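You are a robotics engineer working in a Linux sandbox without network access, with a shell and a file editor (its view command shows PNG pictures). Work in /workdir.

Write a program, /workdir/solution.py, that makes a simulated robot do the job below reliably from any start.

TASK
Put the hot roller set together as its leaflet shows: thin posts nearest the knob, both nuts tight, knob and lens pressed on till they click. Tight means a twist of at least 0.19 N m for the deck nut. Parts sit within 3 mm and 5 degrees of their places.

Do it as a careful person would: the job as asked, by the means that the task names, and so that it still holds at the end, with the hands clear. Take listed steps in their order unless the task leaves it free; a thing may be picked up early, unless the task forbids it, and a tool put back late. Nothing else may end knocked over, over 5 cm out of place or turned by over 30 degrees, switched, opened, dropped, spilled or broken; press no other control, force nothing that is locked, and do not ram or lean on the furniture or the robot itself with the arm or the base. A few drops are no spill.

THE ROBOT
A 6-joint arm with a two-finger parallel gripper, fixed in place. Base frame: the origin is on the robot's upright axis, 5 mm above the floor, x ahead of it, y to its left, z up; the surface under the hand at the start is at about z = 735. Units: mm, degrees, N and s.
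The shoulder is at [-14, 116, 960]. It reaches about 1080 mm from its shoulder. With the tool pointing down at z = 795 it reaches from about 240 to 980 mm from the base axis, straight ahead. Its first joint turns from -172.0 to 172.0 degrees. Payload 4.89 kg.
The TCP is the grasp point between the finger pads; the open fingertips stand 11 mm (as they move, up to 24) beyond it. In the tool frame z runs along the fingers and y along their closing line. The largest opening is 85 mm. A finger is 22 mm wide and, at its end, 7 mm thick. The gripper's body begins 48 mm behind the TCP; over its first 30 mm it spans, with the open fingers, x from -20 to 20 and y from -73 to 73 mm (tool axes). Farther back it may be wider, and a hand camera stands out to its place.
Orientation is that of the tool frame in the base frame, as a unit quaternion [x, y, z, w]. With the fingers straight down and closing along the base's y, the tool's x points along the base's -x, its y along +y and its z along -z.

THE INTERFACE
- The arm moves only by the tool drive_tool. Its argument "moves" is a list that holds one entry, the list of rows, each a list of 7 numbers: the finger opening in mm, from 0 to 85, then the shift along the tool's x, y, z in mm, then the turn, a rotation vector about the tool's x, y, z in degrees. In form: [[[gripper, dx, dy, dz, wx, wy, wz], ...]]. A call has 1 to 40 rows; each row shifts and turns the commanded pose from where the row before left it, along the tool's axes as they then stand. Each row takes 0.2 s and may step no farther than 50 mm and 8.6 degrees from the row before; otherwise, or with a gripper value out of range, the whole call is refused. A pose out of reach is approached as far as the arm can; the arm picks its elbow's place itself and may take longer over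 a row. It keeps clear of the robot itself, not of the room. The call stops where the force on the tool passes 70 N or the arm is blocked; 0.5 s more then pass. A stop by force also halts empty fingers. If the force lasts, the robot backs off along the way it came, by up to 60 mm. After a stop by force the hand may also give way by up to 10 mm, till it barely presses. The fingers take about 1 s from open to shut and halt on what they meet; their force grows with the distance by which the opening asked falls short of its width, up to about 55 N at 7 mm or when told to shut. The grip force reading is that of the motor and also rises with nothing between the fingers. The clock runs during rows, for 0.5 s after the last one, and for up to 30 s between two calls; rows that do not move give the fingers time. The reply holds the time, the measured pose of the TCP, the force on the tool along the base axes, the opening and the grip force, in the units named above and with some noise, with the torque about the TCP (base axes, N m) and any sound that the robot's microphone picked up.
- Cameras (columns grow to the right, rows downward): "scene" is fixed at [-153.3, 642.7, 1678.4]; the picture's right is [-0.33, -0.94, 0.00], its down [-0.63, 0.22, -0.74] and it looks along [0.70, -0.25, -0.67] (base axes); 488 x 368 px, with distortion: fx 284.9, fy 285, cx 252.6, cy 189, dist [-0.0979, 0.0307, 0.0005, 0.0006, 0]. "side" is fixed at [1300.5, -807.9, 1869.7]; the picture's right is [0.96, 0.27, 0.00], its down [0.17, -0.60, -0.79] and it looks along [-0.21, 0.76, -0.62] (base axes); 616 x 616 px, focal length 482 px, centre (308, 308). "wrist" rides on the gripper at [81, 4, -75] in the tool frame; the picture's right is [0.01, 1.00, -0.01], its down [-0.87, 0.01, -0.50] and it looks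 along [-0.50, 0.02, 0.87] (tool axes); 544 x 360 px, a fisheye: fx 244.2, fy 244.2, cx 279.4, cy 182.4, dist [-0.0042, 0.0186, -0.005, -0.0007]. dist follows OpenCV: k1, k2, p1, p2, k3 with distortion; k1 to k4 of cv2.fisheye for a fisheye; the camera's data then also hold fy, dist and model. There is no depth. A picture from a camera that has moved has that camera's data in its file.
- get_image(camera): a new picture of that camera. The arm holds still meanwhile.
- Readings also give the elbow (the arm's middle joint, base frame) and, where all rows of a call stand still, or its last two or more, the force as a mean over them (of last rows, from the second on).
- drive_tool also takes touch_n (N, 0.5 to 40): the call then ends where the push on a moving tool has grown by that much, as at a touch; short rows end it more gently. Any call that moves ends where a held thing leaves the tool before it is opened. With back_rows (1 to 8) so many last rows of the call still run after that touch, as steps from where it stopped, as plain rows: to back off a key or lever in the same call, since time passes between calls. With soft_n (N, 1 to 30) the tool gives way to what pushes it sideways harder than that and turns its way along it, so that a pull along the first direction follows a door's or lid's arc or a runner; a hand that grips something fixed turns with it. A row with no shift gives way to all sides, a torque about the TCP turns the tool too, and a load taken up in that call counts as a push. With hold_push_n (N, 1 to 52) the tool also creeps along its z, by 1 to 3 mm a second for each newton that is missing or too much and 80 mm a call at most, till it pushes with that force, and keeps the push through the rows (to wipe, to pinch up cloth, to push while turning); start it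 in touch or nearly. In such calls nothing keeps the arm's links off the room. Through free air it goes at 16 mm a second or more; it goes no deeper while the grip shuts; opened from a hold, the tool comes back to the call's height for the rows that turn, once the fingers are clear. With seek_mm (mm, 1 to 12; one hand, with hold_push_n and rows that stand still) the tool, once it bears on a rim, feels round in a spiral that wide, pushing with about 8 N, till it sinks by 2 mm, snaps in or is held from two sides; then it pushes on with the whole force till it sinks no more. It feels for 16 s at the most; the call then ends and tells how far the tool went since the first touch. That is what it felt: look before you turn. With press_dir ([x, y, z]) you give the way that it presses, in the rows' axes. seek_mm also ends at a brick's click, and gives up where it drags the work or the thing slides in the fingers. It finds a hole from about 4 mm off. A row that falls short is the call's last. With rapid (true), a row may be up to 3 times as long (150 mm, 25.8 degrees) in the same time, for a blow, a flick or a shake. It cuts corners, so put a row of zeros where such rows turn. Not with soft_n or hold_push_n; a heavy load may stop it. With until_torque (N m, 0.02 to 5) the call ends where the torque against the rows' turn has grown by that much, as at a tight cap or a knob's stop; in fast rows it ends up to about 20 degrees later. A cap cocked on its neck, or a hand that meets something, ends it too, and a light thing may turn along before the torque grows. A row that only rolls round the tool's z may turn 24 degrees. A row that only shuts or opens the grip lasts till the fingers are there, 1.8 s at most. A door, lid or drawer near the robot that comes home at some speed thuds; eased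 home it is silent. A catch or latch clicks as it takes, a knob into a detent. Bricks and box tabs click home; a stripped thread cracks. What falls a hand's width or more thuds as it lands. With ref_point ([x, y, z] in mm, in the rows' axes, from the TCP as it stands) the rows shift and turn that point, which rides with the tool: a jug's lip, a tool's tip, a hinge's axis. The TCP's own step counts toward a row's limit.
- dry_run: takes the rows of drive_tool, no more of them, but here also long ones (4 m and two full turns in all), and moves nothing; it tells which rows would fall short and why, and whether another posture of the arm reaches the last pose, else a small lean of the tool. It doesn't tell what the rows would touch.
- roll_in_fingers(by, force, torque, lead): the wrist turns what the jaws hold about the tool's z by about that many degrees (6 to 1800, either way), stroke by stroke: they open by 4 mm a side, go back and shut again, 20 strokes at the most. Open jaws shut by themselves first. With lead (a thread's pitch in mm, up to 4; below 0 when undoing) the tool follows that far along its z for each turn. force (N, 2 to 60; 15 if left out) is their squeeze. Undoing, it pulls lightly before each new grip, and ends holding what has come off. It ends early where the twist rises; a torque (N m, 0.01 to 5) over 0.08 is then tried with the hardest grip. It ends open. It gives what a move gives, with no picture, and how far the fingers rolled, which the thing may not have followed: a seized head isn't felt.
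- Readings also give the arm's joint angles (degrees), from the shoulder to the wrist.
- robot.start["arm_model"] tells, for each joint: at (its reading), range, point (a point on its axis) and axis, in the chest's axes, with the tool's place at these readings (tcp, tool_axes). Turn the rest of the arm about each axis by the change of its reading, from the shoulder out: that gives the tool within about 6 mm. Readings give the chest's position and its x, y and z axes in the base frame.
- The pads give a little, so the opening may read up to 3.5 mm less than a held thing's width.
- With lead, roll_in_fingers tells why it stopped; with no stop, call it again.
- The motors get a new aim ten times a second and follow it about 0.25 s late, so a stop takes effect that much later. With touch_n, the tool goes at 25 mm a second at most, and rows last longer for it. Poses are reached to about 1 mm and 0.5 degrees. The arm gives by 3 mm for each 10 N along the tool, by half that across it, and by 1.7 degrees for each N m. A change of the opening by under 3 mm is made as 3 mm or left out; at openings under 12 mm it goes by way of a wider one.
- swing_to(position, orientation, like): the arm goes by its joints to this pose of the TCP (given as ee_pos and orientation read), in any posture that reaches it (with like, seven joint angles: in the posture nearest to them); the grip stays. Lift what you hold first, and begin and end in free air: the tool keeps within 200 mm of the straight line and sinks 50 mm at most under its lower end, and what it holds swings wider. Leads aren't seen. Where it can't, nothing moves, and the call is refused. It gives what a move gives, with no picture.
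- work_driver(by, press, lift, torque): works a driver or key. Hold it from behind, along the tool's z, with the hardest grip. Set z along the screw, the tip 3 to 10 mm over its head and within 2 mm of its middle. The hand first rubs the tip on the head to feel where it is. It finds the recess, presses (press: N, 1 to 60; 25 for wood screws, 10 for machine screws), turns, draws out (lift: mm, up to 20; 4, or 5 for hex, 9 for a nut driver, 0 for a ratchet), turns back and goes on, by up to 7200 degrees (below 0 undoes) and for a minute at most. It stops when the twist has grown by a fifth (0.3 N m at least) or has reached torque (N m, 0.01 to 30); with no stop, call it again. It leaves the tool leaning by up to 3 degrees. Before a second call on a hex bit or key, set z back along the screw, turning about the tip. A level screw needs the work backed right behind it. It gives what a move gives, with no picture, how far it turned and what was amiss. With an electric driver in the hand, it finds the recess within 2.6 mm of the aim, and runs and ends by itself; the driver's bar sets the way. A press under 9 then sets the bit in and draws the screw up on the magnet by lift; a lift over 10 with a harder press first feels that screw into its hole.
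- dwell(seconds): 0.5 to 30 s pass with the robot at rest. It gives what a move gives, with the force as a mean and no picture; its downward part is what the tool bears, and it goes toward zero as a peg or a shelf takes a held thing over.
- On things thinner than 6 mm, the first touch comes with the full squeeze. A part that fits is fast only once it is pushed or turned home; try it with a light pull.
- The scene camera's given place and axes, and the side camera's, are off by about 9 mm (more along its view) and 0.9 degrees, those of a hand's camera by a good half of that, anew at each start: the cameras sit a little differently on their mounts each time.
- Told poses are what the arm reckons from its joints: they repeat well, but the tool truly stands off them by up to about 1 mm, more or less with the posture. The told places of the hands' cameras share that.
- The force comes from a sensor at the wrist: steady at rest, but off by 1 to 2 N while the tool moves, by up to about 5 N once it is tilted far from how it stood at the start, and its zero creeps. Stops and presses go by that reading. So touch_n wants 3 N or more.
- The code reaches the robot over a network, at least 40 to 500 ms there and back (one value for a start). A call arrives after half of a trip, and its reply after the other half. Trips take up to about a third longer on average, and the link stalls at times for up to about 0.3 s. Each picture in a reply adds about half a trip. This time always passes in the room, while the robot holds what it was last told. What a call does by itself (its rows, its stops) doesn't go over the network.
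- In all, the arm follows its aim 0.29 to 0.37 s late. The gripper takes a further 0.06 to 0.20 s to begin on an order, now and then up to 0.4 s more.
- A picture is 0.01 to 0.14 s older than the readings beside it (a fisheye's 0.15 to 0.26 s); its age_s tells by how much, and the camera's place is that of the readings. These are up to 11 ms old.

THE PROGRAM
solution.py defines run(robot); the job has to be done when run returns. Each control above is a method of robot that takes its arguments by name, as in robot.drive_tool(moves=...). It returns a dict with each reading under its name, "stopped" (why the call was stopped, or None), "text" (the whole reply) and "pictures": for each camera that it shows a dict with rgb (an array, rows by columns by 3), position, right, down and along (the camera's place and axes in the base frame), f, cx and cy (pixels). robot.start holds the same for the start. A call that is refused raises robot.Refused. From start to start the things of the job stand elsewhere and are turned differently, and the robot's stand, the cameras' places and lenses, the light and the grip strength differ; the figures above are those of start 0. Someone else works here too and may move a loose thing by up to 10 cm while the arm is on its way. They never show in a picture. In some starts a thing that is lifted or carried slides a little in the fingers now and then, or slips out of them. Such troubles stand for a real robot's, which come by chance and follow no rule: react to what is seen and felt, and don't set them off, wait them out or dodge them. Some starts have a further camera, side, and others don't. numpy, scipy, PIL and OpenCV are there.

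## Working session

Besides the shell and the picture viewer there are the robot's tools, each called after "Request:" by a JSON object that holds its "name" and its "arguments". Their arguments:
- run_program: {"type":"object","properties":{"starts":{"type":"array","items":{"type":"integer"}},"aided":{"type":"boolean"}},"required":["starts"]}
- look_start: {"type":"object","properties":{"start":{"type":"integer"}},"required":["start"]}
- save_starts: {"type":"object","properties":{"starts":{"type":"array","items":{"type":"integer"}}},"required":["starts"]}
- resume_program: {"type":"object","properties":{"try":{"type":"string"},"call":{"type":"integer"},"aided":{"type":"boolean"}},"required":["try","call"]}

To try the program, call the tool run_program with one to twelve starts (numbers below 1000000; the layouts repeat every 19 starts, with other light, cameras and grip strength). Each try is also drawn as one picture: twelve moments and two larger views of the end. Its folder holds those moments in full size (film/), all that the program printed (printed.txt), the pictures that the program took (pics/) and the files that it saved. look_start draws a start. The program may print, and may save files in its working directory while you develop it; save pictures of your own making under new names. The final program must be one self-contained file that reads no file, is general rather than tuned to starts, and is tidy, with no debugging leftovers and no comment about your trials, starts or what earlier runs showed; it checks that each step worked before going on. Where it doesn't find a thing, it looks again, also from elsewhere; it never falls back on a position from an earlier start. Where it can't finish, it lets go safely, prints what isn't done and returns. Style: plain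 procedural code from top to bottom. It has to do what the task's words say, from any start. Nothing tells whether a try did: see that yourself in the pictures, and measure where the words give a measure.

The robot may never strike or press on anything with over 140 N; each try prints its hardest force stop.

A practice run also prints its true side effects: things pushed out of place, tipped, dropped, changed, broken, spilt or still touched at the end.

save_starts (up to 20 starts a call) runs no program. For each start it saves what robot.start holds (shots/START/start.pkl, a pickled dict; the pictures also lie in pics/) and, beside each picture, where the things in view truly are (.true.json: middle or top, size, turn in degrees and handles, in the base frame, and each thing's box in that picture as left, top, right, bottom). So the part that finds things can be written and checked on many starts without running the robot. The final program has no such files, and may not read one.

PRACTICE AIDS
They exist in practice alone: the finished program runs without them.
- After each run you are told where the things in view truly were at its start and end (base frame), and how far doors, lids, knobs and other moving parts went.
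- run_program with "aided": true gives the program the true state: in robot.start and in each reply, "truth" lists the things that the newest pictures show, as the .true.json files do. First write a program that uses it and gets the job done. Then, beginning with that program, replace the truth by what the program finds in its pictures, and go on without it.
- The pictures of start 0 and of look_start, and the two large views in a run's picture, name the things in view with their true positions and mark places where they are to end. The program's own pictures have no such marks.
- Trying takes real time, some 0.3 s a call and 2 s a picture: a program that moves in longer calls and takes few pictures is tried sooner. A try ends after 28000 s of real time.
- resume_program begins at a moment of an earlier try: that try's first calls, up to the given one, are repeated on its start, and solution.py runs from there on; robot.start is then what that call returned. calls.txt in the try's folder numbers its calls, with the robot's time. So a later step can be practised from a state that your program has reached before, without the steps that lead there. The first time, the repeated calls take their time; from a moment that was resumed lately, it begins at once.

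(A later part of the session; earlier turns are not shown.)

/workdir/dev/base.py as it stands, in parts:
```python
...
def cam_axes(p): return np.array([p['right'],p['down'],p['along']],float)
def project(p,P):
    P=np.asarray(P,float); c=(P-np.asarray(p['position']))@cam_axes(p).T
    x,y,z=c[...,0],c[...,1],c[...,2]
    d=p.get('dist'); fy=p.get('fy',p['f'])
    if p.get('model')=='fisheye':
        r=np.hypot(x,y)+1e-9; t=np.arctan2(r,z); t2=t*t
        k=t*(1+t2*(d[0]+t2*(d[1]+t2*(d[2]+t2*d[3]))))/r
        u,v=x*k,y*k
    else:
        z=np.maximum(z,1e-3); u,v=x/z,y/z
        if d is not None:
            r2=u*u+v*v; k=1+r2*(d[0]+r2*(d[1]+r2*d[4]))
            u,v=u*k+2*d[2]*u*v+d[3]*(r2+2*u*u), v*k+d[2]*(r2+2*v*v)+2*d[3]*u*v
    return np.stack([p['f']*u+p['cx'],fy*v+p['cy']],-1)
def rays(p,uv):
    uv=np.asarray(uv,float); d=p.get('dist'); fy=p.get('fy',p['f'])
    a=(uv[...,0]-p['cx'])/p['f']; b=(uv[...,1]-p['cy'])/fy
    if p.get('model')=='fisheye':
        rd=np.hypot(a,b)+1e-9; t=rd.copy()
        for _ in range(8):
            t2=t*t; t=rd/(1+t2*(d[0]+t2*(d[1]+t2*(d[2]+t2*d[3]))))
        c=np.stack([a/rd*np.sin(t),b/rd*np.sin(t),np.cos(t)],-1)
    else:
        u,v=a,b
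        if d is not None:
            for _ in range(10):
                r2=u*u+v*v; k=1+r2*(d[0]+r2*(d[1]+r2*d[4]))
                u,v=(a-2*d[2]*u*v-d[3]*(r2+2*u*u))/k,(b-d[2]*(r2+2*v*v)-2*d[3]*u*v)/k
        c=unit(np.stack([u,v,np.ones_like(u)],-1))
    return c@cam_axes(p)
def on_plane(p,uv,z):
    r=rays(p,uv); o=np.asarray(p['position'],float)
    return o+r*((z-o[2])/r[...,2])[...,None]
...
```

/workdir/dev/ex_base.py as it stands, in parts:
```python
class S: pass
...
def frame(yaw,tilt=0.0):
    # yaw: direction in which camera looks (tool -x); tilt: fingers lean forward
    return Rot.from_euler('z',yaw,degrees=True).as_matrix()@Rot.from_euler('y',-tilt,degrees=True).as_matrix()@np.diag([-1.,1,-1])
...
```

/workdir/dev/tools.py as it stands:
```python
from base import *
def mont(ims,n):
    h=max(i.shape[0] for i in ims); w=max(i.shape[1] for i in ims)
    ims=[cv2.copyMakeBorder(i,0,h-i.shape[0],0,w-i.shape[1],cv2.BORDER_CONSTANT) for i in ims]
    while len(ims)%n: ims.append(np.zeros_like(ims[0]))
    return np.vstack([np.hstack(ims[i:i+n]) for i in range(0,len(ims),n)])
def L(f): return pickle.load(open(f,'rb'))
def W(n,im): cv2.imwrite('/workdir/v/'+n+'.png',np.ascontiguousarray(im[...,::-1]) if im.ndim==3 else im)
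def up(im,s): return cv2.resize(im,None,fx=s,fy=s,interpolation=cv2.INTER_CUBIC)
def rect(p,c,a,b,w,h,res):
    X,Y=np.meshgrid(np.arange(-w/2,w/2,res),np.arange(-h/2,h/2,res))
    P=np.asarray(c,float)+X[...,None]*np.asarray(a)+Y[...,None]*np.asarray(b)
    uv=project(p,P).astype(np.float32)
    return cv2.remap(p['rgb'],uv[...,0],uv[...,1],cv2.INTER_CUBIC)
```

View /workdir/v/a.png

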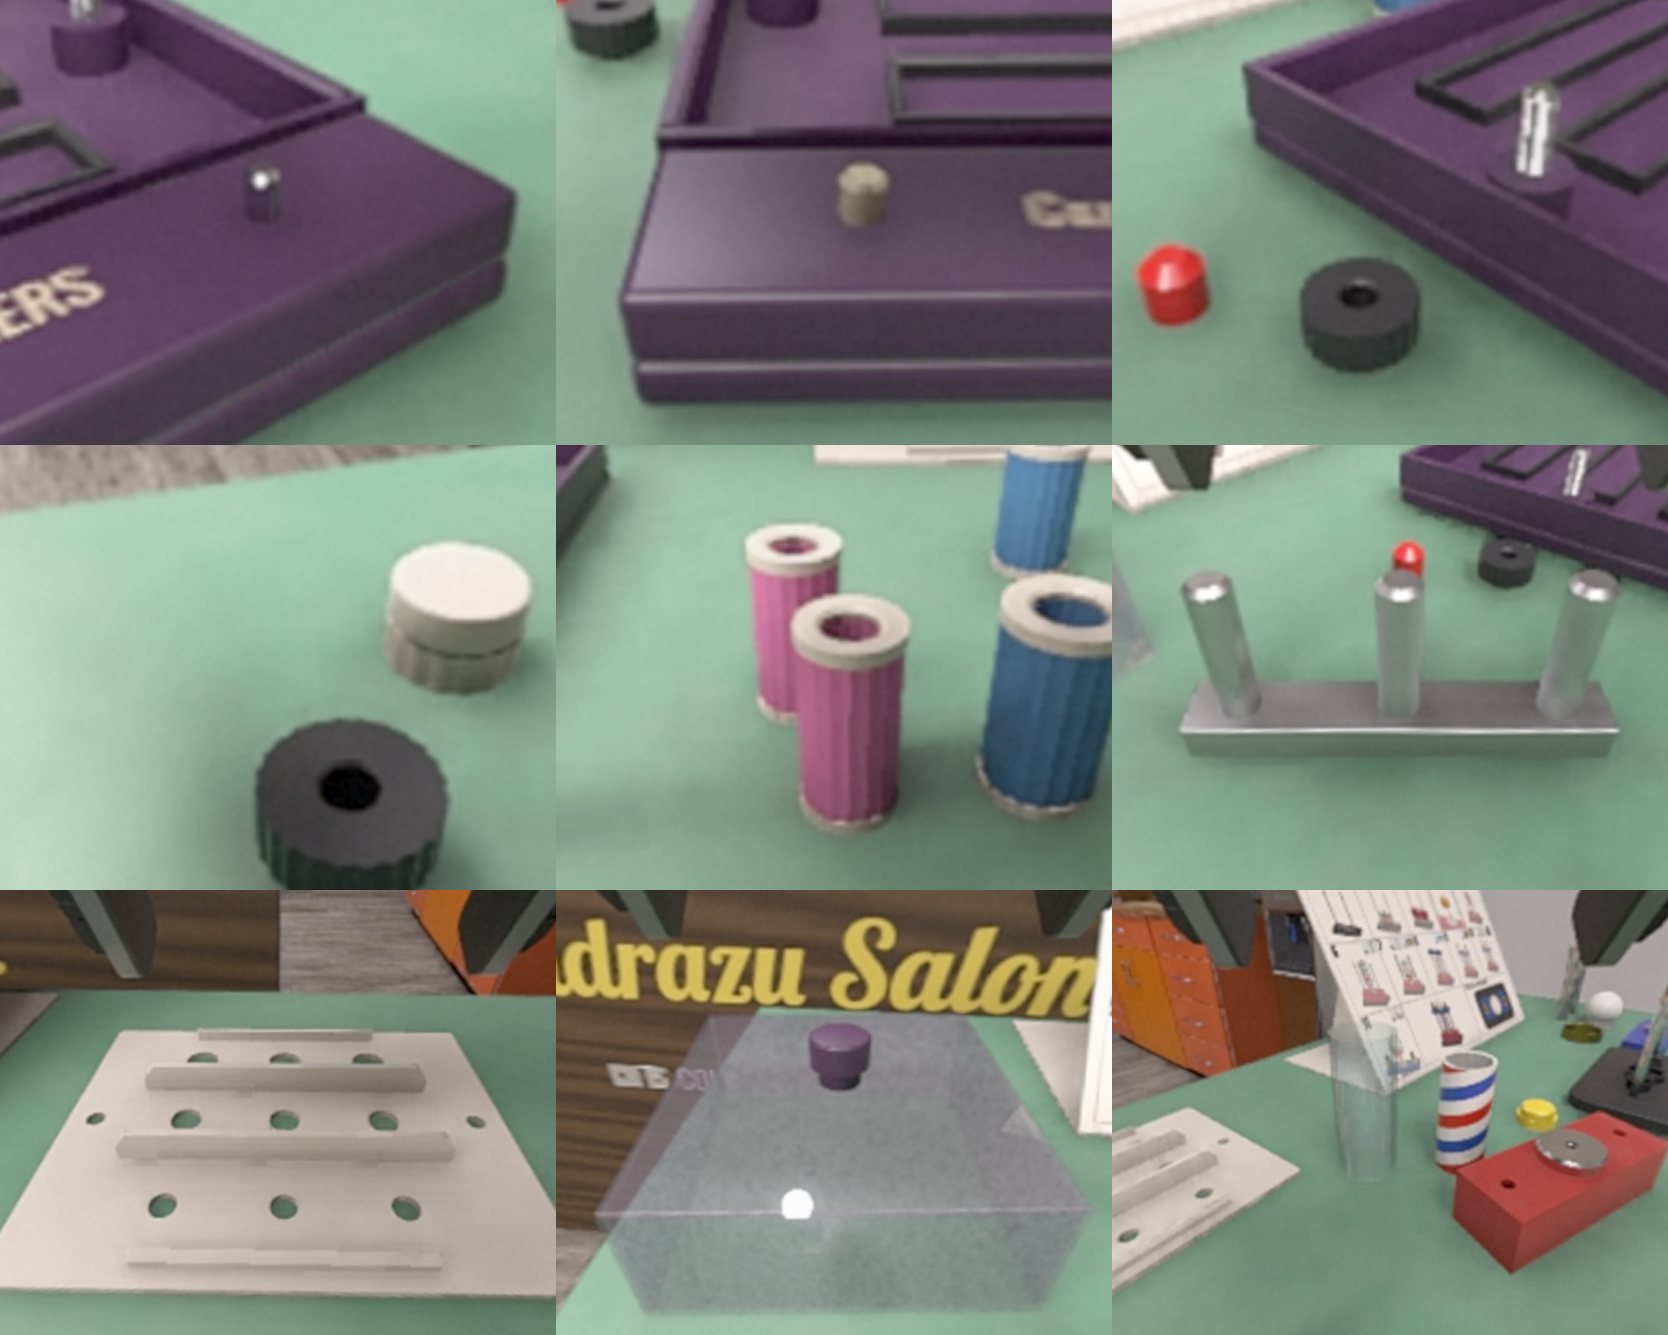

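```bash
cd /workdir; cat > dev/ba.py <<'E'
import sys,glob; sys.path.insert(0,'/workdir/dev')
from tools import *
from scipy.optimize import least_squares
np.set_printoptions(suppress=True,precision=3,linewidth=200)
fs=[f for f in sorted(glob.glob('/workdir/runs/003_start0/*.pkl')) if '/g' not in f and 'touch' not in f]
P=[L(f) for f in fs]
sift=cv2.SIFT_create(contrastThreshold=0.02,enable_precise_upscale=True)
mask=np.zeros((360,544),np.uint8); cv2.circle(mask,(279,182),255,255,-1); mask[225:]=0; mask[225:330,185:345]=255
K=[sift.detectAndCompute(cv2.cvtColor(p['rgb'],cv2.COLOR_RGB2GRAY),mask) for p in P]
bf=cv2.BFMatcher(); M=[]
for i in range(len(P)):
    for j in range(i):
        for a,b in bf.knnMatch(K[i][1],K[j][1],k=2):
            if a.distance<0.75*b.distance: M.append((i,j,*K[i][0][a.queryIdx].pt,*K[j][0][a.trainIdx].pt))
M=np.array(M); I=M[:,0].astype(int); J=M[:,1].astype(int)
A=np.array([cam_axes(p) for p in P]); O=np.array([p['position'] for p in P])
def res(x,sel,full=False):
    q=dict(P[0]); q['right'],q['down'],q['along']=np.eye(3)
    if len(x)>6: q['f']=q['fy']=q['f']+x[6]; q['cx']+=x[7]; q['cy']+=x[8]
    dR=Rot.from_rotvec(x[3:6],degrees=True).as_matrix()
    out=[]
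    for idx,uv in ((I[sel],M[sel,2:4]),(J[sel],M[sel,4:6])):
        r=np.einsum('ni,nij->nj',rays(q,uv)@dR.T,A[idx]); o=O[idx]+np.einsum('i,nij->nj',x[:3],A[idx]); out.append((o,r))
    (o1,r1),(o2,r2)=out; n=np.cross(r1,r2); nn=(n*n).sum(1); b=o2-o1
    t1=(np.cross(b,r2)*n).sum(1)/nn; t2=(np.cross(b,r1)*n).sum(1)/nn
    e=(b*n).sum(1)/np.sqrt(nn)/np.hypot(t1,t2)*244
    return (e,t1,t2) if full else e
x=np.zeros(6); al=np.ones(len(M),bool)
for th in (10,4,1.5,1):
    e,t1,t2=res(x,al,True); sel=(abs(e)<th)&(t1>80)&(t2>80)&(t1<3000)
    r=least_squares(res,x,args=(sel,),loss='cauchy',f_scale=th/4); x=r.x; print(sel.sum(),x,np.median(abs(r.fun)))
print(np.sqrt(np.diag(np.linalg.inv(r.jac.T@r.jac)))*0.3)
r=least_squares(res,np.r_[x,0,0,0],args=(sel,),loss='cauchy',f_scale=.25); print(r.x,np.median(abs(r.fun)))
print(np.sqrt(np.diag(np.linalg.inv(r.jac.T@r.jac)))*0.3)
np.save('/workdir/dev/cal0.npy',x)
E
python3 dev/ba.py
cat >> dev/tools.py <<'E'
def fix(p,x):
    q=dict(p); A=cam_axes(p); q['position']=p['position']+x[:3]@A
    q['right'],q['down'],q['along']=Rot.from_rotvec(x[3:6],degrees=True).as_matrix().T@A
    return q
def gam(im,g=0.7): return (255*(im/255.)**g).astype(np.uint8)
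def grid(im,w,h,res,step=10):
    im=im.copy()
    for x in np.arange(-(w//2//step)*step,w/2,step):
        X=int(round((x+w/2)/res)); cv2.line(im,(X,0),(X,8),(255,255,0),1); cv2.putText(im,str(int(x)),(X-10,20),0,0.33,(255,255,0))
        for y in np.arange(-(h//2//step)*step,h/2,step):
            Y=int(round((y+h/2)/res)); im[Y:Y+1,X:X+1]=(0,255,255); cv2.putText(im,str(int(-y)),(0,Y+3),0,0.33,(255,255,0))
    return im
E
```

```text
2910 [ 2.191 -0.531  6.231  0.069  0.127  0.093] 0.3007852641401988
2600 [ 2.195 -0.427  6.428  0.076  0.147  0.081] 0.24721894344366974
2305 [ 2.139 -0.403  6.462  0.07   0.162  0.079] 0.20862950909176015
2183 [ 2.128 -0.402  6.462  0.067  0.165  0.078] 0.19540722667028917
[0.056 0.08  0.084 0.011 0.011 0.009]
[ 2.006 -0.461  6.424  0.1   -0.094  0.065  0.037 -1.186 -0.145] 0.1850416262208507
[0.064 0.1   0.12  0.042 0.068 0.009 0.095 0.307 0.214]
```

```bash
cd /workdir; sed -i "s/p\['f'\]\*u+p\['cx'\],fy\*v+p\['cy'\]/p['f']*u+p['cx']-.5,fy*v+p['cy']-.5/; s/(uv\[...,0\]-p\['cx'\])/(uv[...,0]+.5-p['cx'])/; s/(uv\[...,1\]-p\['cy'\])/(uv[...,1]+.5-p['cy'])/" dev/base.py; python3 dev/ba.py | tail -4; python3 - <<'E'
import sys; sys.path.insert(0,'/workdir/dev')
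from tools import *
D='/workdir/runs/003_start0/'; x=np.load('/workdir/dev/cal0.npy'); s=0.976
def top(n,c,yaw,z,w,h,res):
    p=fix(L(D+n+'.pkl'),x); a=np.array([np.cos(np.radians(yaw)),np.sin(np.radians(yaw)),0]); b=np.array([a[1],-a[0],0])
    return grid(gam(rect(p,[*c,734.8+z*s],a*s,b*s,w,h,res)),w,h,res)
ims=[top('c1',(646,257),-45,24,280,260,0.33),top('c1',(646,257),-45,12,280,260,0.33),top('d2',(1063,167),-47,3,280,200,0.33),top('d2',(1063,167),-47,22,280,200,0.33)]
W('a',mont(ims,2))
E
```

```text
2184 [ 2.073 -0.566  6.497  0.167  0.057  0.07 ] 0.18800608680379927
[0.056 0.078 0.083 0.011 0.011 0.009]
[ 2.004 -0.468  6.431  0.103 -0.094  0.065  0.032 -0.69   0.341] 0.18556658927853137
[0.064 0.1   0.12  0.042 0.068 0.009 0.095 0.307 0.214]
```

View /workdir/v/a.png

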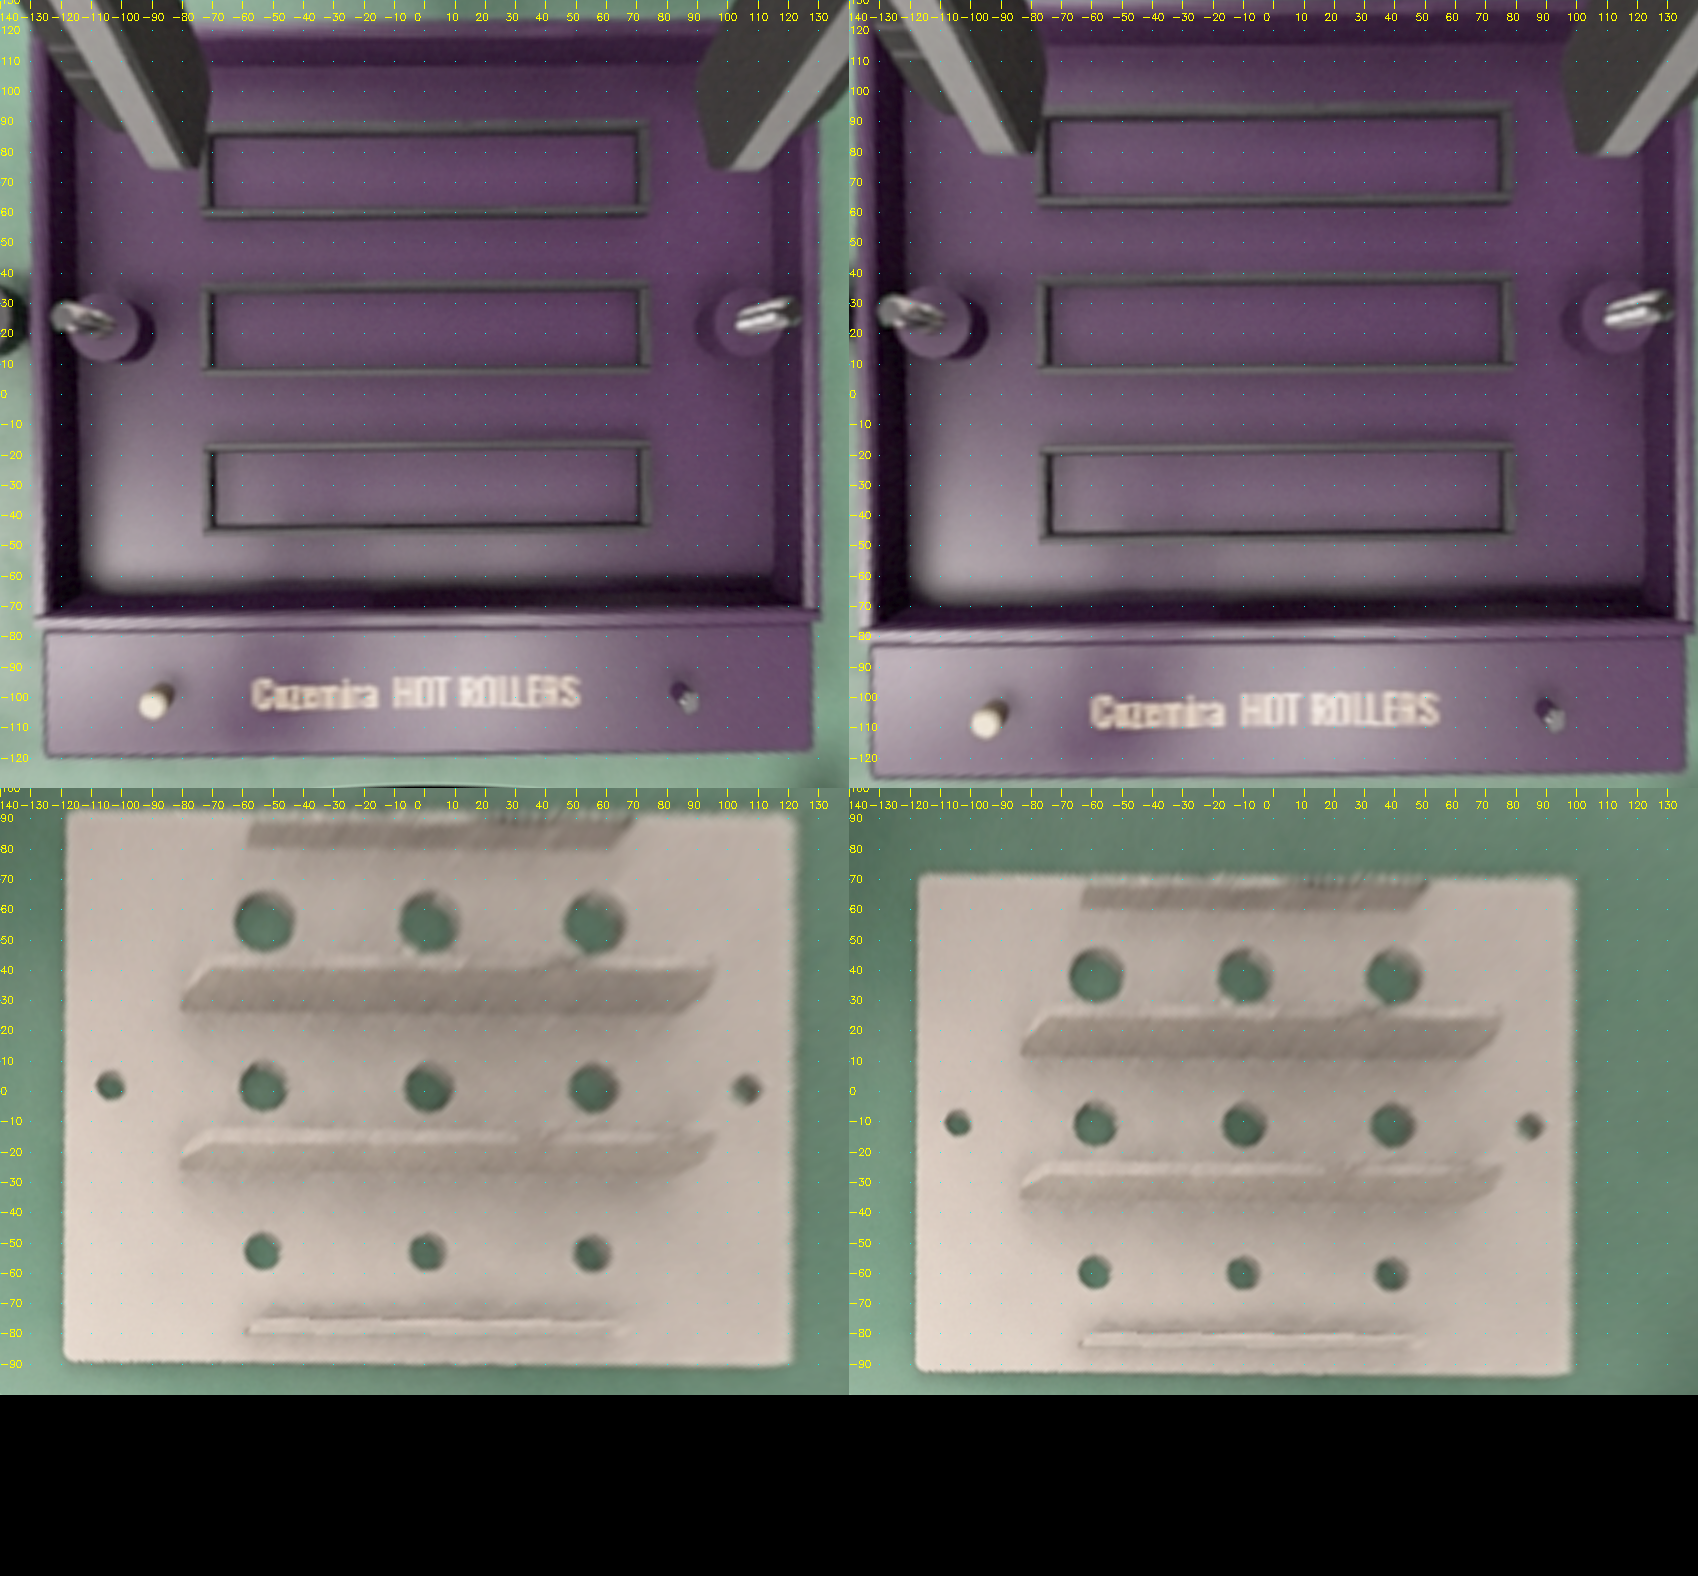

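```bash
cd /workdir; mkdir -p src; cat > src/10_geometry.py <<'E'


# ---------------------------------------------------------------- geometry

def unit(v):
    v = np.asarray(v, float)
    return v / (np.linalg.norm(v, axis=-1, keepdims=True) + 1e-12)


def wrap(angle, period=360.0):
    return (angle + period / 2) % period - period / 2


def heading(angle):
    return np.array([np.cos(np.radians(angle)), np.sin(np.radians(angle)), 0.0])


def bearing(v):
    return np.degrees(np.arctan2(v[1], v[0]))


def turn(axis, angle):
    return Rotation.from_rotvec(unit(axis) * np.radians(angle)).as_matrix()


def pose(position=(0, 0, 0), axes=np.eye(3)):
    T = np.eye(4)
    T[:3, :3], T[:3, 3] = axes, position
    return T


def flat_pose(x, y, z, yaw=0.0):
    return pose((x, y, z), turn(UP, yaw))


def shifted(T, v):
    return pose(T[:3, 3] + v, T[:3, :3])


def apply(T, points):
    return np.asarray(points, float) @ T[:3, :3].T + T[:3, 3]


def yaw_of(T):
    return bearing(T[:3, 0])


def tilt_of(T):
    return np.degrees(np.arccos(np.clip(T[2, 2], -1, 1)))


def gap(A, B):
    """Level distance between two poses."""
    return np.linalg.norm(A[:2, 3] - B[:2, 3])


def twist(x):
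    """Pose from a shift and a rotation vector."""
    return pose(x[:3], Rotation.from_rotvec(np.radians(x[3:6])).as_matrix())


def untwist(T):
    return np.r_[T[:3, 3], np.degrees(Rotation.from_matrix(T[:3, :3]).as_rotvec())]


def hand_axes(yaw, lean=0.0):
    """Fingers down, the camera facing along yaw, the fingertips leaning ahead."""
    return turn(UP, yaw) @ turn((0, 1, 0), -lean) @ np.diag([-1.0, 1.0, -1.0])


# ----------------------------------------------------------------- cameras

def camera_pose(pic):
    return pic["told"] @ S["mount_error"] if "tool" in pic else pic["told"]


def lens(pic, c):
    """Pixels of points given in the camera's frame."""
    x, y, z = c[..., 0], c[..., 1], c[..., 2]
    d = pic["dist"]
    if pic["fisheye"]:
        r = np.hypot(x, y) + 1e-9
        t = np.arctan2(r, z)
        t2 = np.minimum(t * t, 2.5)
        k = t * (1 + t2 * (d[0] + t2 * (d[1] + t2 * (d[2] + t2 * d[3])))) / r
        u, v = x * k, y * k
    else:
        a, b = x / np.maximum(z, 1.0), y / np.maximum(z, 1.0)
        r2 = np.minimum(a * a + b * b, 2.0)
        k = 1 + r2 * (d[0] + r2 * d[1])
        u, v = a * k, b * k
    return np.stack([pic["fx"] * u + pic["cx"], pic["fy"] * v + pic["cy"]], -1)


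def project(pic, points):
    return lens(pic, apply(inv(camera_pose(pic)), points))


def sample(image, uv):
    """Values of an image at pixels uv; zero outside it."""
    flat = np.clip(uv.reshape(-1, 2), -9, 9999).astype(np.float32)
    count = len(flat)
    flat = np.concatenate([flat, np.zeros((1024 - count % 1024, 2), np.float32)])
    values = cv2.remap(image, flat.reshape(-1, 1024, 2), None, cv2.INTER_LINEAR)
    return values.reshape((-1,) + image.shape[2:])[:count].reshape(uv.shape[:-1] + image.shape[2:])
E
cat > dev/head.py <<'E'
import cv2, pickle, glob, os, json, time
import numpy as np
from numpy.linalg import inv
from scipy.spatial.transform import Rotation
UP=np.array([0.,0,1]); S={'mount_error':np.eye(4)}
np.set_printoptions(suppress=True,precision=2,linewidth=200)
E
cat > dev/meas.py <<'E'
exec(open('/workdir/dev/head.py').read()); exec(open('/workdir/src/10_geometry.py').read())
import sys; sys.path.insert(0,'/workdir/dev')
from tools import mont,L,W,up,gam
from scipy.optimize import least_squares
def load(n,D='/workdir/runs/003_start0/'):
    d=L(D+n+'.pkl')
    m=np.zeros((360,544),np.float32); cv2.circle(m,(279,182),255,1,-1); m[222:]=0; m[222:330,185:345]=1
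    return dict(told=pose(d['position'],np.array([d['right'],d['down'],d['along']]).T),tool=pose(d['ee'],d['R']),dist=d['dist'],fisheye=True,fx=d['f'],fy=d['fy'],cx=d['cx']-.5,cy=d['cy']-.5,rgb=d['rgb'],img=d['rgb'].astype(np.float32),free=m)
S['mount_error']=twist(np.load('/workdir/dev/cal0.npy'))
def samples(solids,c,ns):
    P=[];T=[];use=[];vis=[]
    for i,so in enumerate(solids):
        kind,mode=so[0],so[-1]; z0,z1=so[-3:-1]
        if kind=='box':
            x0,x1,y0,y1=so[1:5]; nx,ny=ns.setdefault(i,(max(1,int((x1-x0)/4)),max(1,int((y1-y0)/4))))
            xs=x0+(x1-x0)*(np.arange(nx)+.5)/nx; ys=y0+(y1-y0)*(np.arange(ny)+.5)/ny
            o=np.array([(x,y0,0,-1) for x in xs]+[(x,y1,0,1) for x in xs]+[(x0,y,-1,0) for y in ys]+[(x1,y,1,0) for y in ys])
        else:
            x,y,r=so[1:4]; a=np.arange(24)/24*2*np.pi; sg=1 if kind=='cyl' else -1
            o=np.c_[x+r*np.cos(a),y+r*np.sin(a),sg*np.cos(a),sg*np.sin(a)]
            if kind=='cyl':
                d=c[:2]-[x,y]; b=np.arctan2(d[1],d[0]); h=np.arccos(min(1,r/np.hypot(*d)))
                for q in (b+h,b-h):
                    P.append(np.c_[np.full(8,x+r*np.cos(q)),np.full(8,y+r*np.sin(q)),z0+(z1-z0)*(np.arange(8)+.5)/8]); T.append(np.tile([0,0,1.],(8,1))); use.append(np.full(8,'v' in mode)); vis.append(np.ones(8,bool))
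        wall=((c[:2]-o[:,:2])*o[:,2:]).sum(1)>0
        for z,cap,f in ((z0,c[2]<z0,'b'),(z1,c[2]>z1,'t')):
            P.append(np.c_[o[:,:2],np.full(len(o),z)]); T.append(np.c_[-o[:,3],o[:,2],np.zeros(len(o))])
            use.append((wall^cap)&(f in mode)|(wall&cap&('c' in mode))); vis.append(wall|cap)
    return np.vstack(P),np.vstack(T),np.concatenate(use),np.concatenate(vis)
def hidden(solids,P,c):
    H=np.zeros(len(P),bool); Q=P[:,None]+unit(c-P)[:,None]*np.arange(0.6,80,0.6)[None,:,None]
    for so in solids:
        zz=(Q[...,2]>so[-3])&(Q[...,2]<so[-2]-.1)
        if so[0]=='box': H|=(zz&(Q[...,0]>so[1]+.1)&(Q[...,0]<so[2]-.1)&(Q[...,1]>so[3]+.1)&(Q[...,1]<so[4]-.1)).any(1)
        elif so[0]=='cyl' and not any(h[0]=='hole' and h[1:3]==so[1:3] for h in solids): H|=(zz&(np.hypot(Q[...,0]-so[1],Q[...,1]-so[2])<so[3]-.2)).any(1)
    return H
def measure(fn,par,free,names,ranges=(4,3,2,1.5,1.5),s=0.976,zoom=3,show=3):
    pics=[load(n) if isinstance(n,str) else n for n in names]; par=dict(par); ns={}
    def geo(par,pic):
        T=flat_pose(par['X'],par['Y'],par['Z'],par['A']); T[:3,:3]*=par.get('s',s)
        c=apply(inv(T),camera_pose(pic)[:3,3]); so=fn(par); return T,c,so,samples(so,c,ns)
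    for k in ranges:
        M=[]
        for pic in pics:
            T,c,so,(P,Tn,use,vis)=geo(par,pic); uv=project(pic,apply(T,P)); t=unit(project(pic,apply(T,P+.1*Tn))-uv); n=t[:,::-1]*[1,-1]
            use=use&~hidden(so,P,c)&(sample(pic['free'],uv)>.99)
            o=np.arange(-k-.25,k+.3,.25); q=uv[:,None]+n[:,None]*o[None,:,None]
            g=np.linalg.norm(sum(sample(pic['img'],q+w*n[:,None])-sample(pic['img'],q-w*n[:,None]) for w in (.5,1.)),axis=-1)
            b=g.argmax(1); use&=(b>0)&(b<len(o)-1)&(g.max(1)>18); M.append((use,n[use],(uv+n*o[b][:,None])[use]))
        def res(x):
            p=dict(par); p.update(zip(free,x)); out=[]
            for pic,(use,n,q) in zip(pics,M):
                T,c,so,(P,*_)=geo(p,pic); out.append(((project(pic,apply(T,P[use]))-q)*n).sum(1))
            return np.concatenate(out+[(x-[par[f] for f in free])*0.02])
        r=least_squares(res,np.array([par[f] for f in free],float),loss='cauchy',f_scale=k/4,max_nfev=8,x_scale='jac'); par.update(zip(free,r.x))
    print({k:round(float(v),4 if k=='s' else 2) for k,v in par.items()},len(r.fun),np.median(abs(r.fun)))
    ims=[]
    for pic in pics[:show]:
        T,c,so,(P,Tn,use,vis)=geo(par,pic); uv=project(pic,apply(T,P))[vis&~hidden(so,P,c)]
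        lo=np.maximum(uv.min(0)-8,0).astype(int); hi=(uv.max(0)+8).astype(int); z=zoom/max(hi-lo); im=up(gam(pic['rgb'][lo[1]:hi[1],lo[0]:hi[0]]),z)
        for u in (uv-lo+.5)*z-.5: cv2.circle(im,(int(round(u[0])),int(round(u[1]))),1,(255,255,0),-1)
        ims.append(im[::-1,::-1])
    return par,ims
E
cat > dev/m1.py <<'E'
exec(open('/workdir/dev/meas.py').read())
def case(p):
    w,d,H,F=p['w'],p['d'],p['H'],p['F']; t=p['t']
    so=[('box',-w,w,-p['fr'],d,0,F,'b'),('box',-w,w,-p['fr'],-d,F,p['Lg'],'tc'),('box',-w,-w+t,-d,d,F,H,'tc'),('box',w-t,w,-d,d,F,H,'tc'),('box',-w,w,d-t,d,F,H,'tc'),('box',-w,w,-d,-d+t,F,H,'tc')]
    for y in (-p['pitch'],0,p['pitch']):
        a,b,u,h=p['a'],p['b'],p['u'],p['h']
        so+=[('box',-a-u,a+u,y+b,y+b+u,F,h,'bt'),('box',-a-u,a+u,y-b-u,y-b,F,h,'bt'),('box',-a-u,-a,y-b,y+b,F,h,'bt'),('box',a,a+u,y-b,y+b,F,h,'bt')]
    for x in (-p['sx'],p['sx']): so+=[('cyl',x,0,p['br'],F,p['bh'],'btcv'),('cyl',x,0,p['sr'],p['bh'],p['sh'],'tv')]
    so+=[('cyl',p['lx'],p['ly'],p['lr'],p['Lg'],p['lh'],'btv'),('cyl',p['kx'],p['ky'],p['kr'],p['Lg'],p['kh'],'btv')]
    return so
par=dict(X=646+16,Y=257+15,Z=734.8,A=-44.6,w=125,d=96,H=30,F=10,t=3,fr=140,Lg=26,pitch=54,a=73,b=13,u=3,h=15,sx=105,br=11,bh=25,sr=4,sh=50,lx=-85,ly=-119,lr=4,lh=36,kx=85,ky=-119,kr=3,kh=36)
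par,ims=measure(case,par,list(par),['c5','c1','c9','c11','c0','c2','c3','c4','c6','c7','c8','c10'],zoom=850,show=4)
W('a',mont(ims,2))
E
time python3 dev/m1.py
```

```text
{'X': 661.84, 'Y': 272.37, 'Z': 734.33, 'A': -44.63, 'w': 124.54, 'd': 95.58, 'H': 32.72, 'F': 14.34, 't': -0.07, 'fr': 139.26, 'Lg': 29.17, 'pitch': 53.6, 'a': 75.23, 'b': 13.42, 'u': 0.07, 'h': 14.22, 'sx': 104.04, 'br': 10.8, 'bh': 28.73, 'sr': 3.76, 'sh': 50.05, 'lx': -85.08, 'ly': -118.27, 'lr': 3.58, 'lh': 38.38, 'kx': 82.34, 'ky': -119.99, 'kr': -0.05, 'kh': 37.56} 12771 0.3310319552839018
real	0m39.516s
user	0m42.770s
sys	0m0.250s
```

View /workdir/v/a.png

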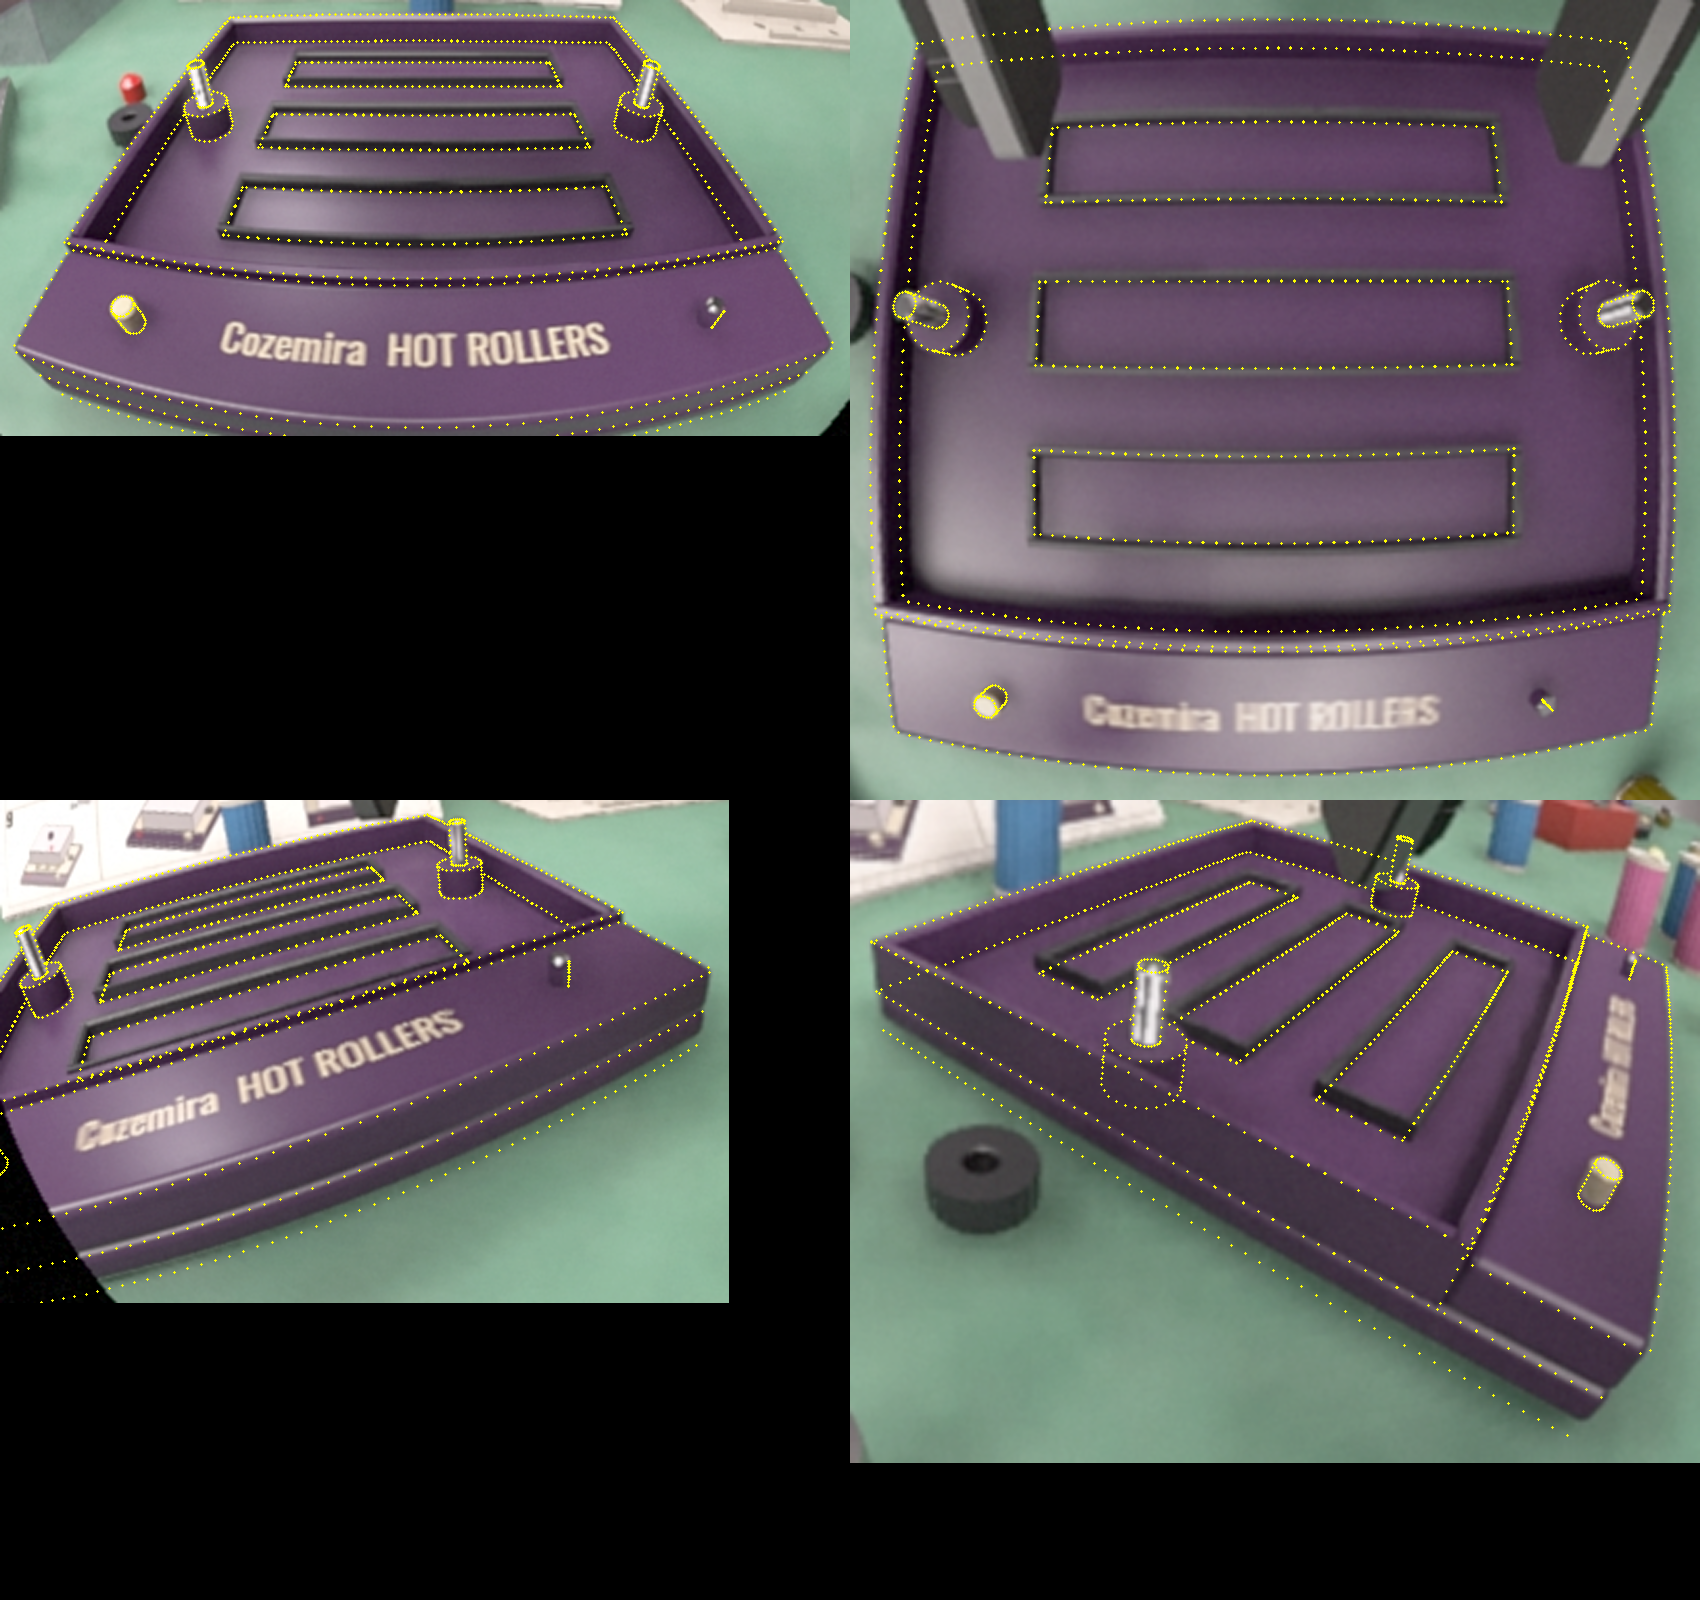

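```bash
cd /workdir; python3 - <<'E'
src=open('/workdir/dev/m1.py').read().split('par=dict')[0].replace("-p['fr'],d,0,F,'b'","-p['fr'],d,p['ft'],F,'b'").replace("F,h,'bt')","F,h,'bt')")
exec(src)
par=dict(X=661.84,Y=272.37,Z=734.5,A=-44.63,w=125,d=96,H=33,F=14,t=3.5,fr=140,Lg=29,pitch=54,a=73,b=13,u=3,h=19,sx=104.5,br=11,bh=28.5,sr=4,sh=50,lx=-85,ly=-118.3,lr=4,lh=38.5,kx=85,ky=-118.3,kr=3,kh=38,ft=4)
par,ims=measure(case,par,[k for k in par if k not in('Z',)],['c5','c1','c9','c11','c2','c4','c6','c10'],ranges=(1.5,1,1),zoom=800,show=1,s=.974)
def heater(p): return [('box',-p['a'],p['a'],-p['b'],p['b'],0,p['h'],'btc')]+[('cyl',x,0,p['r'],p['h'],p['H'],'v') for x in(-p['pitch'],0,p['pitch'])]+[('cyl',x,0,p['r2'],p['H'],p['H2'],'tc') for x in(-p['pitch'],0,p['pitch'])]
out=[]
for X,Y,A,r,n in((398,243,74,5,['h2','h3']),(468,447,83,7,['h0','h1']),(210,350,114,9,['h4','h5'])):
    par=dict(X=X,Y=Y,Z=734.5,A=A,a=72,b=12,h=10,r=r,H=62,r2=r-2,H2=64,pitch=54)
    out+=measure(heater,par,[k for k in par if k not in('Z','H')],n,ranges=(2.5,2,1.5,1),zoom=420,show=1,s=.974)[1]
def roller(p): return [('cyl',0,0,p['r'],p['h0'],p['h'],'tcv'),('hole',0,0,p['ri'],p['h0'],p['h'],'t'),('cyl',0,0.001,p['rb'],3,p['h0']-2,'v')]
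for X,Y,r,ri in((631,46,11,6),(715,-14,14,8),(757,-49,17,10)):
    par=dict(X=X,Y=Y,Z=734.5,A=0,r=r,ri=ri,rb=r-1,h0=55,h=58)
    out+=measure(roller,par,['X','Y','r','ri','rb','h'],['r1','r0','r2'],ranges=(2.5,2,1.5,1),zoom=300,show=1,s=.974)[1]
def nut(p): return [('cyl',0,0,p['r'],0,p['h'],'btcv'),('hole',0,0,p['ri'],p['h']-1,p['h'],'t')]
out+=measure(nut,dict(X=556,Y=384,Z=734.5,A=0,r=13.5,ri=4.5,h=15),['X','Y','r','ri','h'],['c11','c10','c4','c1',load('p3','/workdir/runs/002_start0/')],zoom=300,show=1,s=.974)[1]
def lid(p): return [('box',-p['a'],p['a'],-p['b'],p['b'],0,p['h'],'btc'),('cyl',0,0,p['r0'],p['h'],p['h1'],'bv'),('cyl',0,0,p['r'],p['h1'],p['H'],'btv')]
out+=measure(lid,dict(X=511,Y=658,Z=734.5,A=-42,a=86,b=86,h=70,r0=8,r=13,h1=80,H=92),['X','Y','A','a','b','h','r0','r','h1','H'],['l0','l1',load('p7','/workdir/runs/002_start0/')],ranges=(5,4,3,2,1.5),zoom=420,show=1,s=.974)[1]
def deck(p): return [('box',-p['a'],p['a'],-p['b'],p['b'],0,p['h'],'bt')]+[('hole',x*p['pitch'],y*p['pitch'],p['r%d'%(y+1)],p['h']-.01,p['h'],'t') for x in(-1,0,1) for y in(-1,0,1)]+[('hole',x*p['sx'],0,p['sr'],p['h']-.01,p['h'],'t') for x in(-1,1)]+[('box',-p['fl'],p['fl'],y*p['fy']-p['ft'],y*p['fy']+p['ft'],p['h'],p['fh'],'btc') for y in(-1,1)]+[('box',-60,60,y*p['ry']-1.5,y*p['ry']+1.5,p['h'],p['rh'],'bc') for y in(-1,1)]
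par=dict(X=1063.8,Y=167,Z=734.5,A=-47.3,a=119,b=90,h=3,pitch=54,r0=6.2,r1=8.2,r2=10.2,sx=105,sr=5,fl=82,fy=27,ft=2,fh=22,ry=81,rh=10)
out+=measure(deck,par,[k for k in par if k not in('Z',)],['d0','d1','d2'],ranges=(2,1.5,1,1),zoom=420,show=1,s=.974)[1]
from tools import triang,fix,on_plane
x=np.load('/workdir/dev/cal0.npy')
p3=fix(L('/workdir/runs/002_start0/p3.pkl'),x); p6=fix(L('/workdir/runs/002_start0/p6.pkl'),x)
le=on_plane(p3,((1318-848)/2+60,(1032-600)/2),744); kn=on_plane(p6,((1353-848)/2+60,466/2),754); print(le,kn)
def cap(p): return [('cyl',0,0,p['r'],0,p['h'],'bv'),('cyl',0,0,p['r2'],p['h'],p['H'],p['m'])]
import builtins
out+=measure(lambda p:cap(dict(p,m='t')),dict(X=le[0],Y=le[1],Z=734.5,A=0,r=8,h=12,r2=4,H=17),['X','Y','r','H'],['c11','c4','h0',load('p3','/workdir/runs/002_start0/')],zoom=300,show=1,s=.974)[1]
out+=measure(lambda p:cap(dict(p,m='tcv')),dict(X=kn[0],Y=kn[1],Z=734.5,A=0,r=13,h=12,r2=13,H=20),['X','Y','r','r2','H'],['k0','k1',load('p6','/workdir/runs/002_start0/')],zoom=300,show=2,s=.974)[1]
W('a',mont([mont(out,4),ims[0]],1)[:1500])
E
```

```text
{'X': 661.78, 'Y': 272.28, 'Z': 734.5, 'A': -44.67, 'w': 124.76, 'd': 95.84, 'H': 32.71, 'F': 14.91, 't': 3.12, 'fr': 139.03, 'Lg': 29.21, 'pitch': 54.18, 'a': 72.62, 'b': 12.44, 'u': 3.21, 'h': 18.08, 'sx': 104.17, 'br': 10.89, 'bh': 28.73, 'sr': 3.94, 'sh': 50.02, 'lx': -85.18, 'ly': -118.44, 'lr': 3.64, 'lh': 38.22, 'kx': 85.04, 'ky': -118.1, 'kr': 2.55, 'kh': 36.83, 'ft': 5.09} 6926 0.25313981008186637
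{'X': 397.82, 'Y': 242.65, 'Z': 734.5, 'A': 74.21, 'a': 71.58, 'b': 11.77, 'h': 13.28, 'r': 4.9, 'H': 62.0, 'r2': 2.99, 'H2': 64.49, 'pitch': 54.09} 412 0.24307965718265362
{'X': 468.01, 'Y': 446.89, 'Z': 734.5, 'A': 83.09, 'a': 71.99, 'b': 11.62, 'h': 13.21, 'r': 6.86, 'H': 62.0, 'r2': 5.01, 'H2': 64.71, 'pitch': 54.03} 400 0.21214557225768493
{'X': 210.65, 'Y': 349.99, 'Z': 734.5, 'A': 114.3, 'a': 71.7, 'b': 11.7, 'h': 13.15, 'r': 8.89, 'H': 62.0, 'r2': 7.05, 'H2': 64.43, 'pitch': 54.16} 402 0.23697390497797305
{'X': 631.69, 'Y': 45.42, 'Z': 734.5, 'A': 0.0, 'r': 11.08, 'ri': 5.72, 'rb': 10.3, 'h0': 55.0, 'h': 58.56} 205 0.22846340339845128
{'X': 715.41, 'Y': -14.29, 'Z': 734.5, 'A': 0.0, 'r': 14.15, 'ri': 8.05, 'rb': 13.59, 'h0': 55.0, 'h': 58.7} 199 0.21468320997036675
{'X': 757.23, 'Y': -48.84, 'Z': 734.5, 'A': 0.0, 'r': 17.1, 'ri': 9.91, 'rb': 16.34, 'h0': 55.0, 'h': 58.6} 195 0.2271135845778626
{'X': 556.73, 'Y': 383.73, 'Z': 734.5, 'A': 0.0, 'r': 13.58, 'ri': 4.43, 'h': 15.6} 251 0.2476155311832459
{'X': 511.0, 'Y': 658.0, 'Z': 734.5, 'A': -42.0, 'a': 86.0, 'b': 86.0, 'h': 70.0, 'r0': 8.0, 'r': 14.42, 'h1': 80.0, 'H': 92.91} 361 0.7498796970844431
{'X': 1063.82, 'Y': 166.91, 'Z': 734.5, 'A': -47.34, 'a': 119.56, 'b': 90.1, 'h': 4.65, 'pitch': 54.2, 'r0': 6.27, 'r1': 8.21, 'r2': 10.23, 'sx': 104.36, 'sr': 4.83, 'fl': 81.96, 'fy': 26.14, 'ft': 2.08, 'fh': 22.26, 'ry': 81.07, 'rh': 10.76} 1667 0.24475323246365818
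[568.05 429.19 744.  ] [338.17 539.3  754.  ]
{'X': 568.69, 'Y': 429.3, 'Z': 734.5, 'A': 0.0, 'r': 7.61, 'h': 12.0, 'r2': 4.0, 'H': 16.3} 136 0.2149612727048898
{'X': 340.77, 'Y': 543.33, 'Z': 734.5, 'A': 0.0, 'r': 12.77, 'h': 12.0, 'r2': 12.81, 'H': 18.16} 198 0.2633886774581001
```

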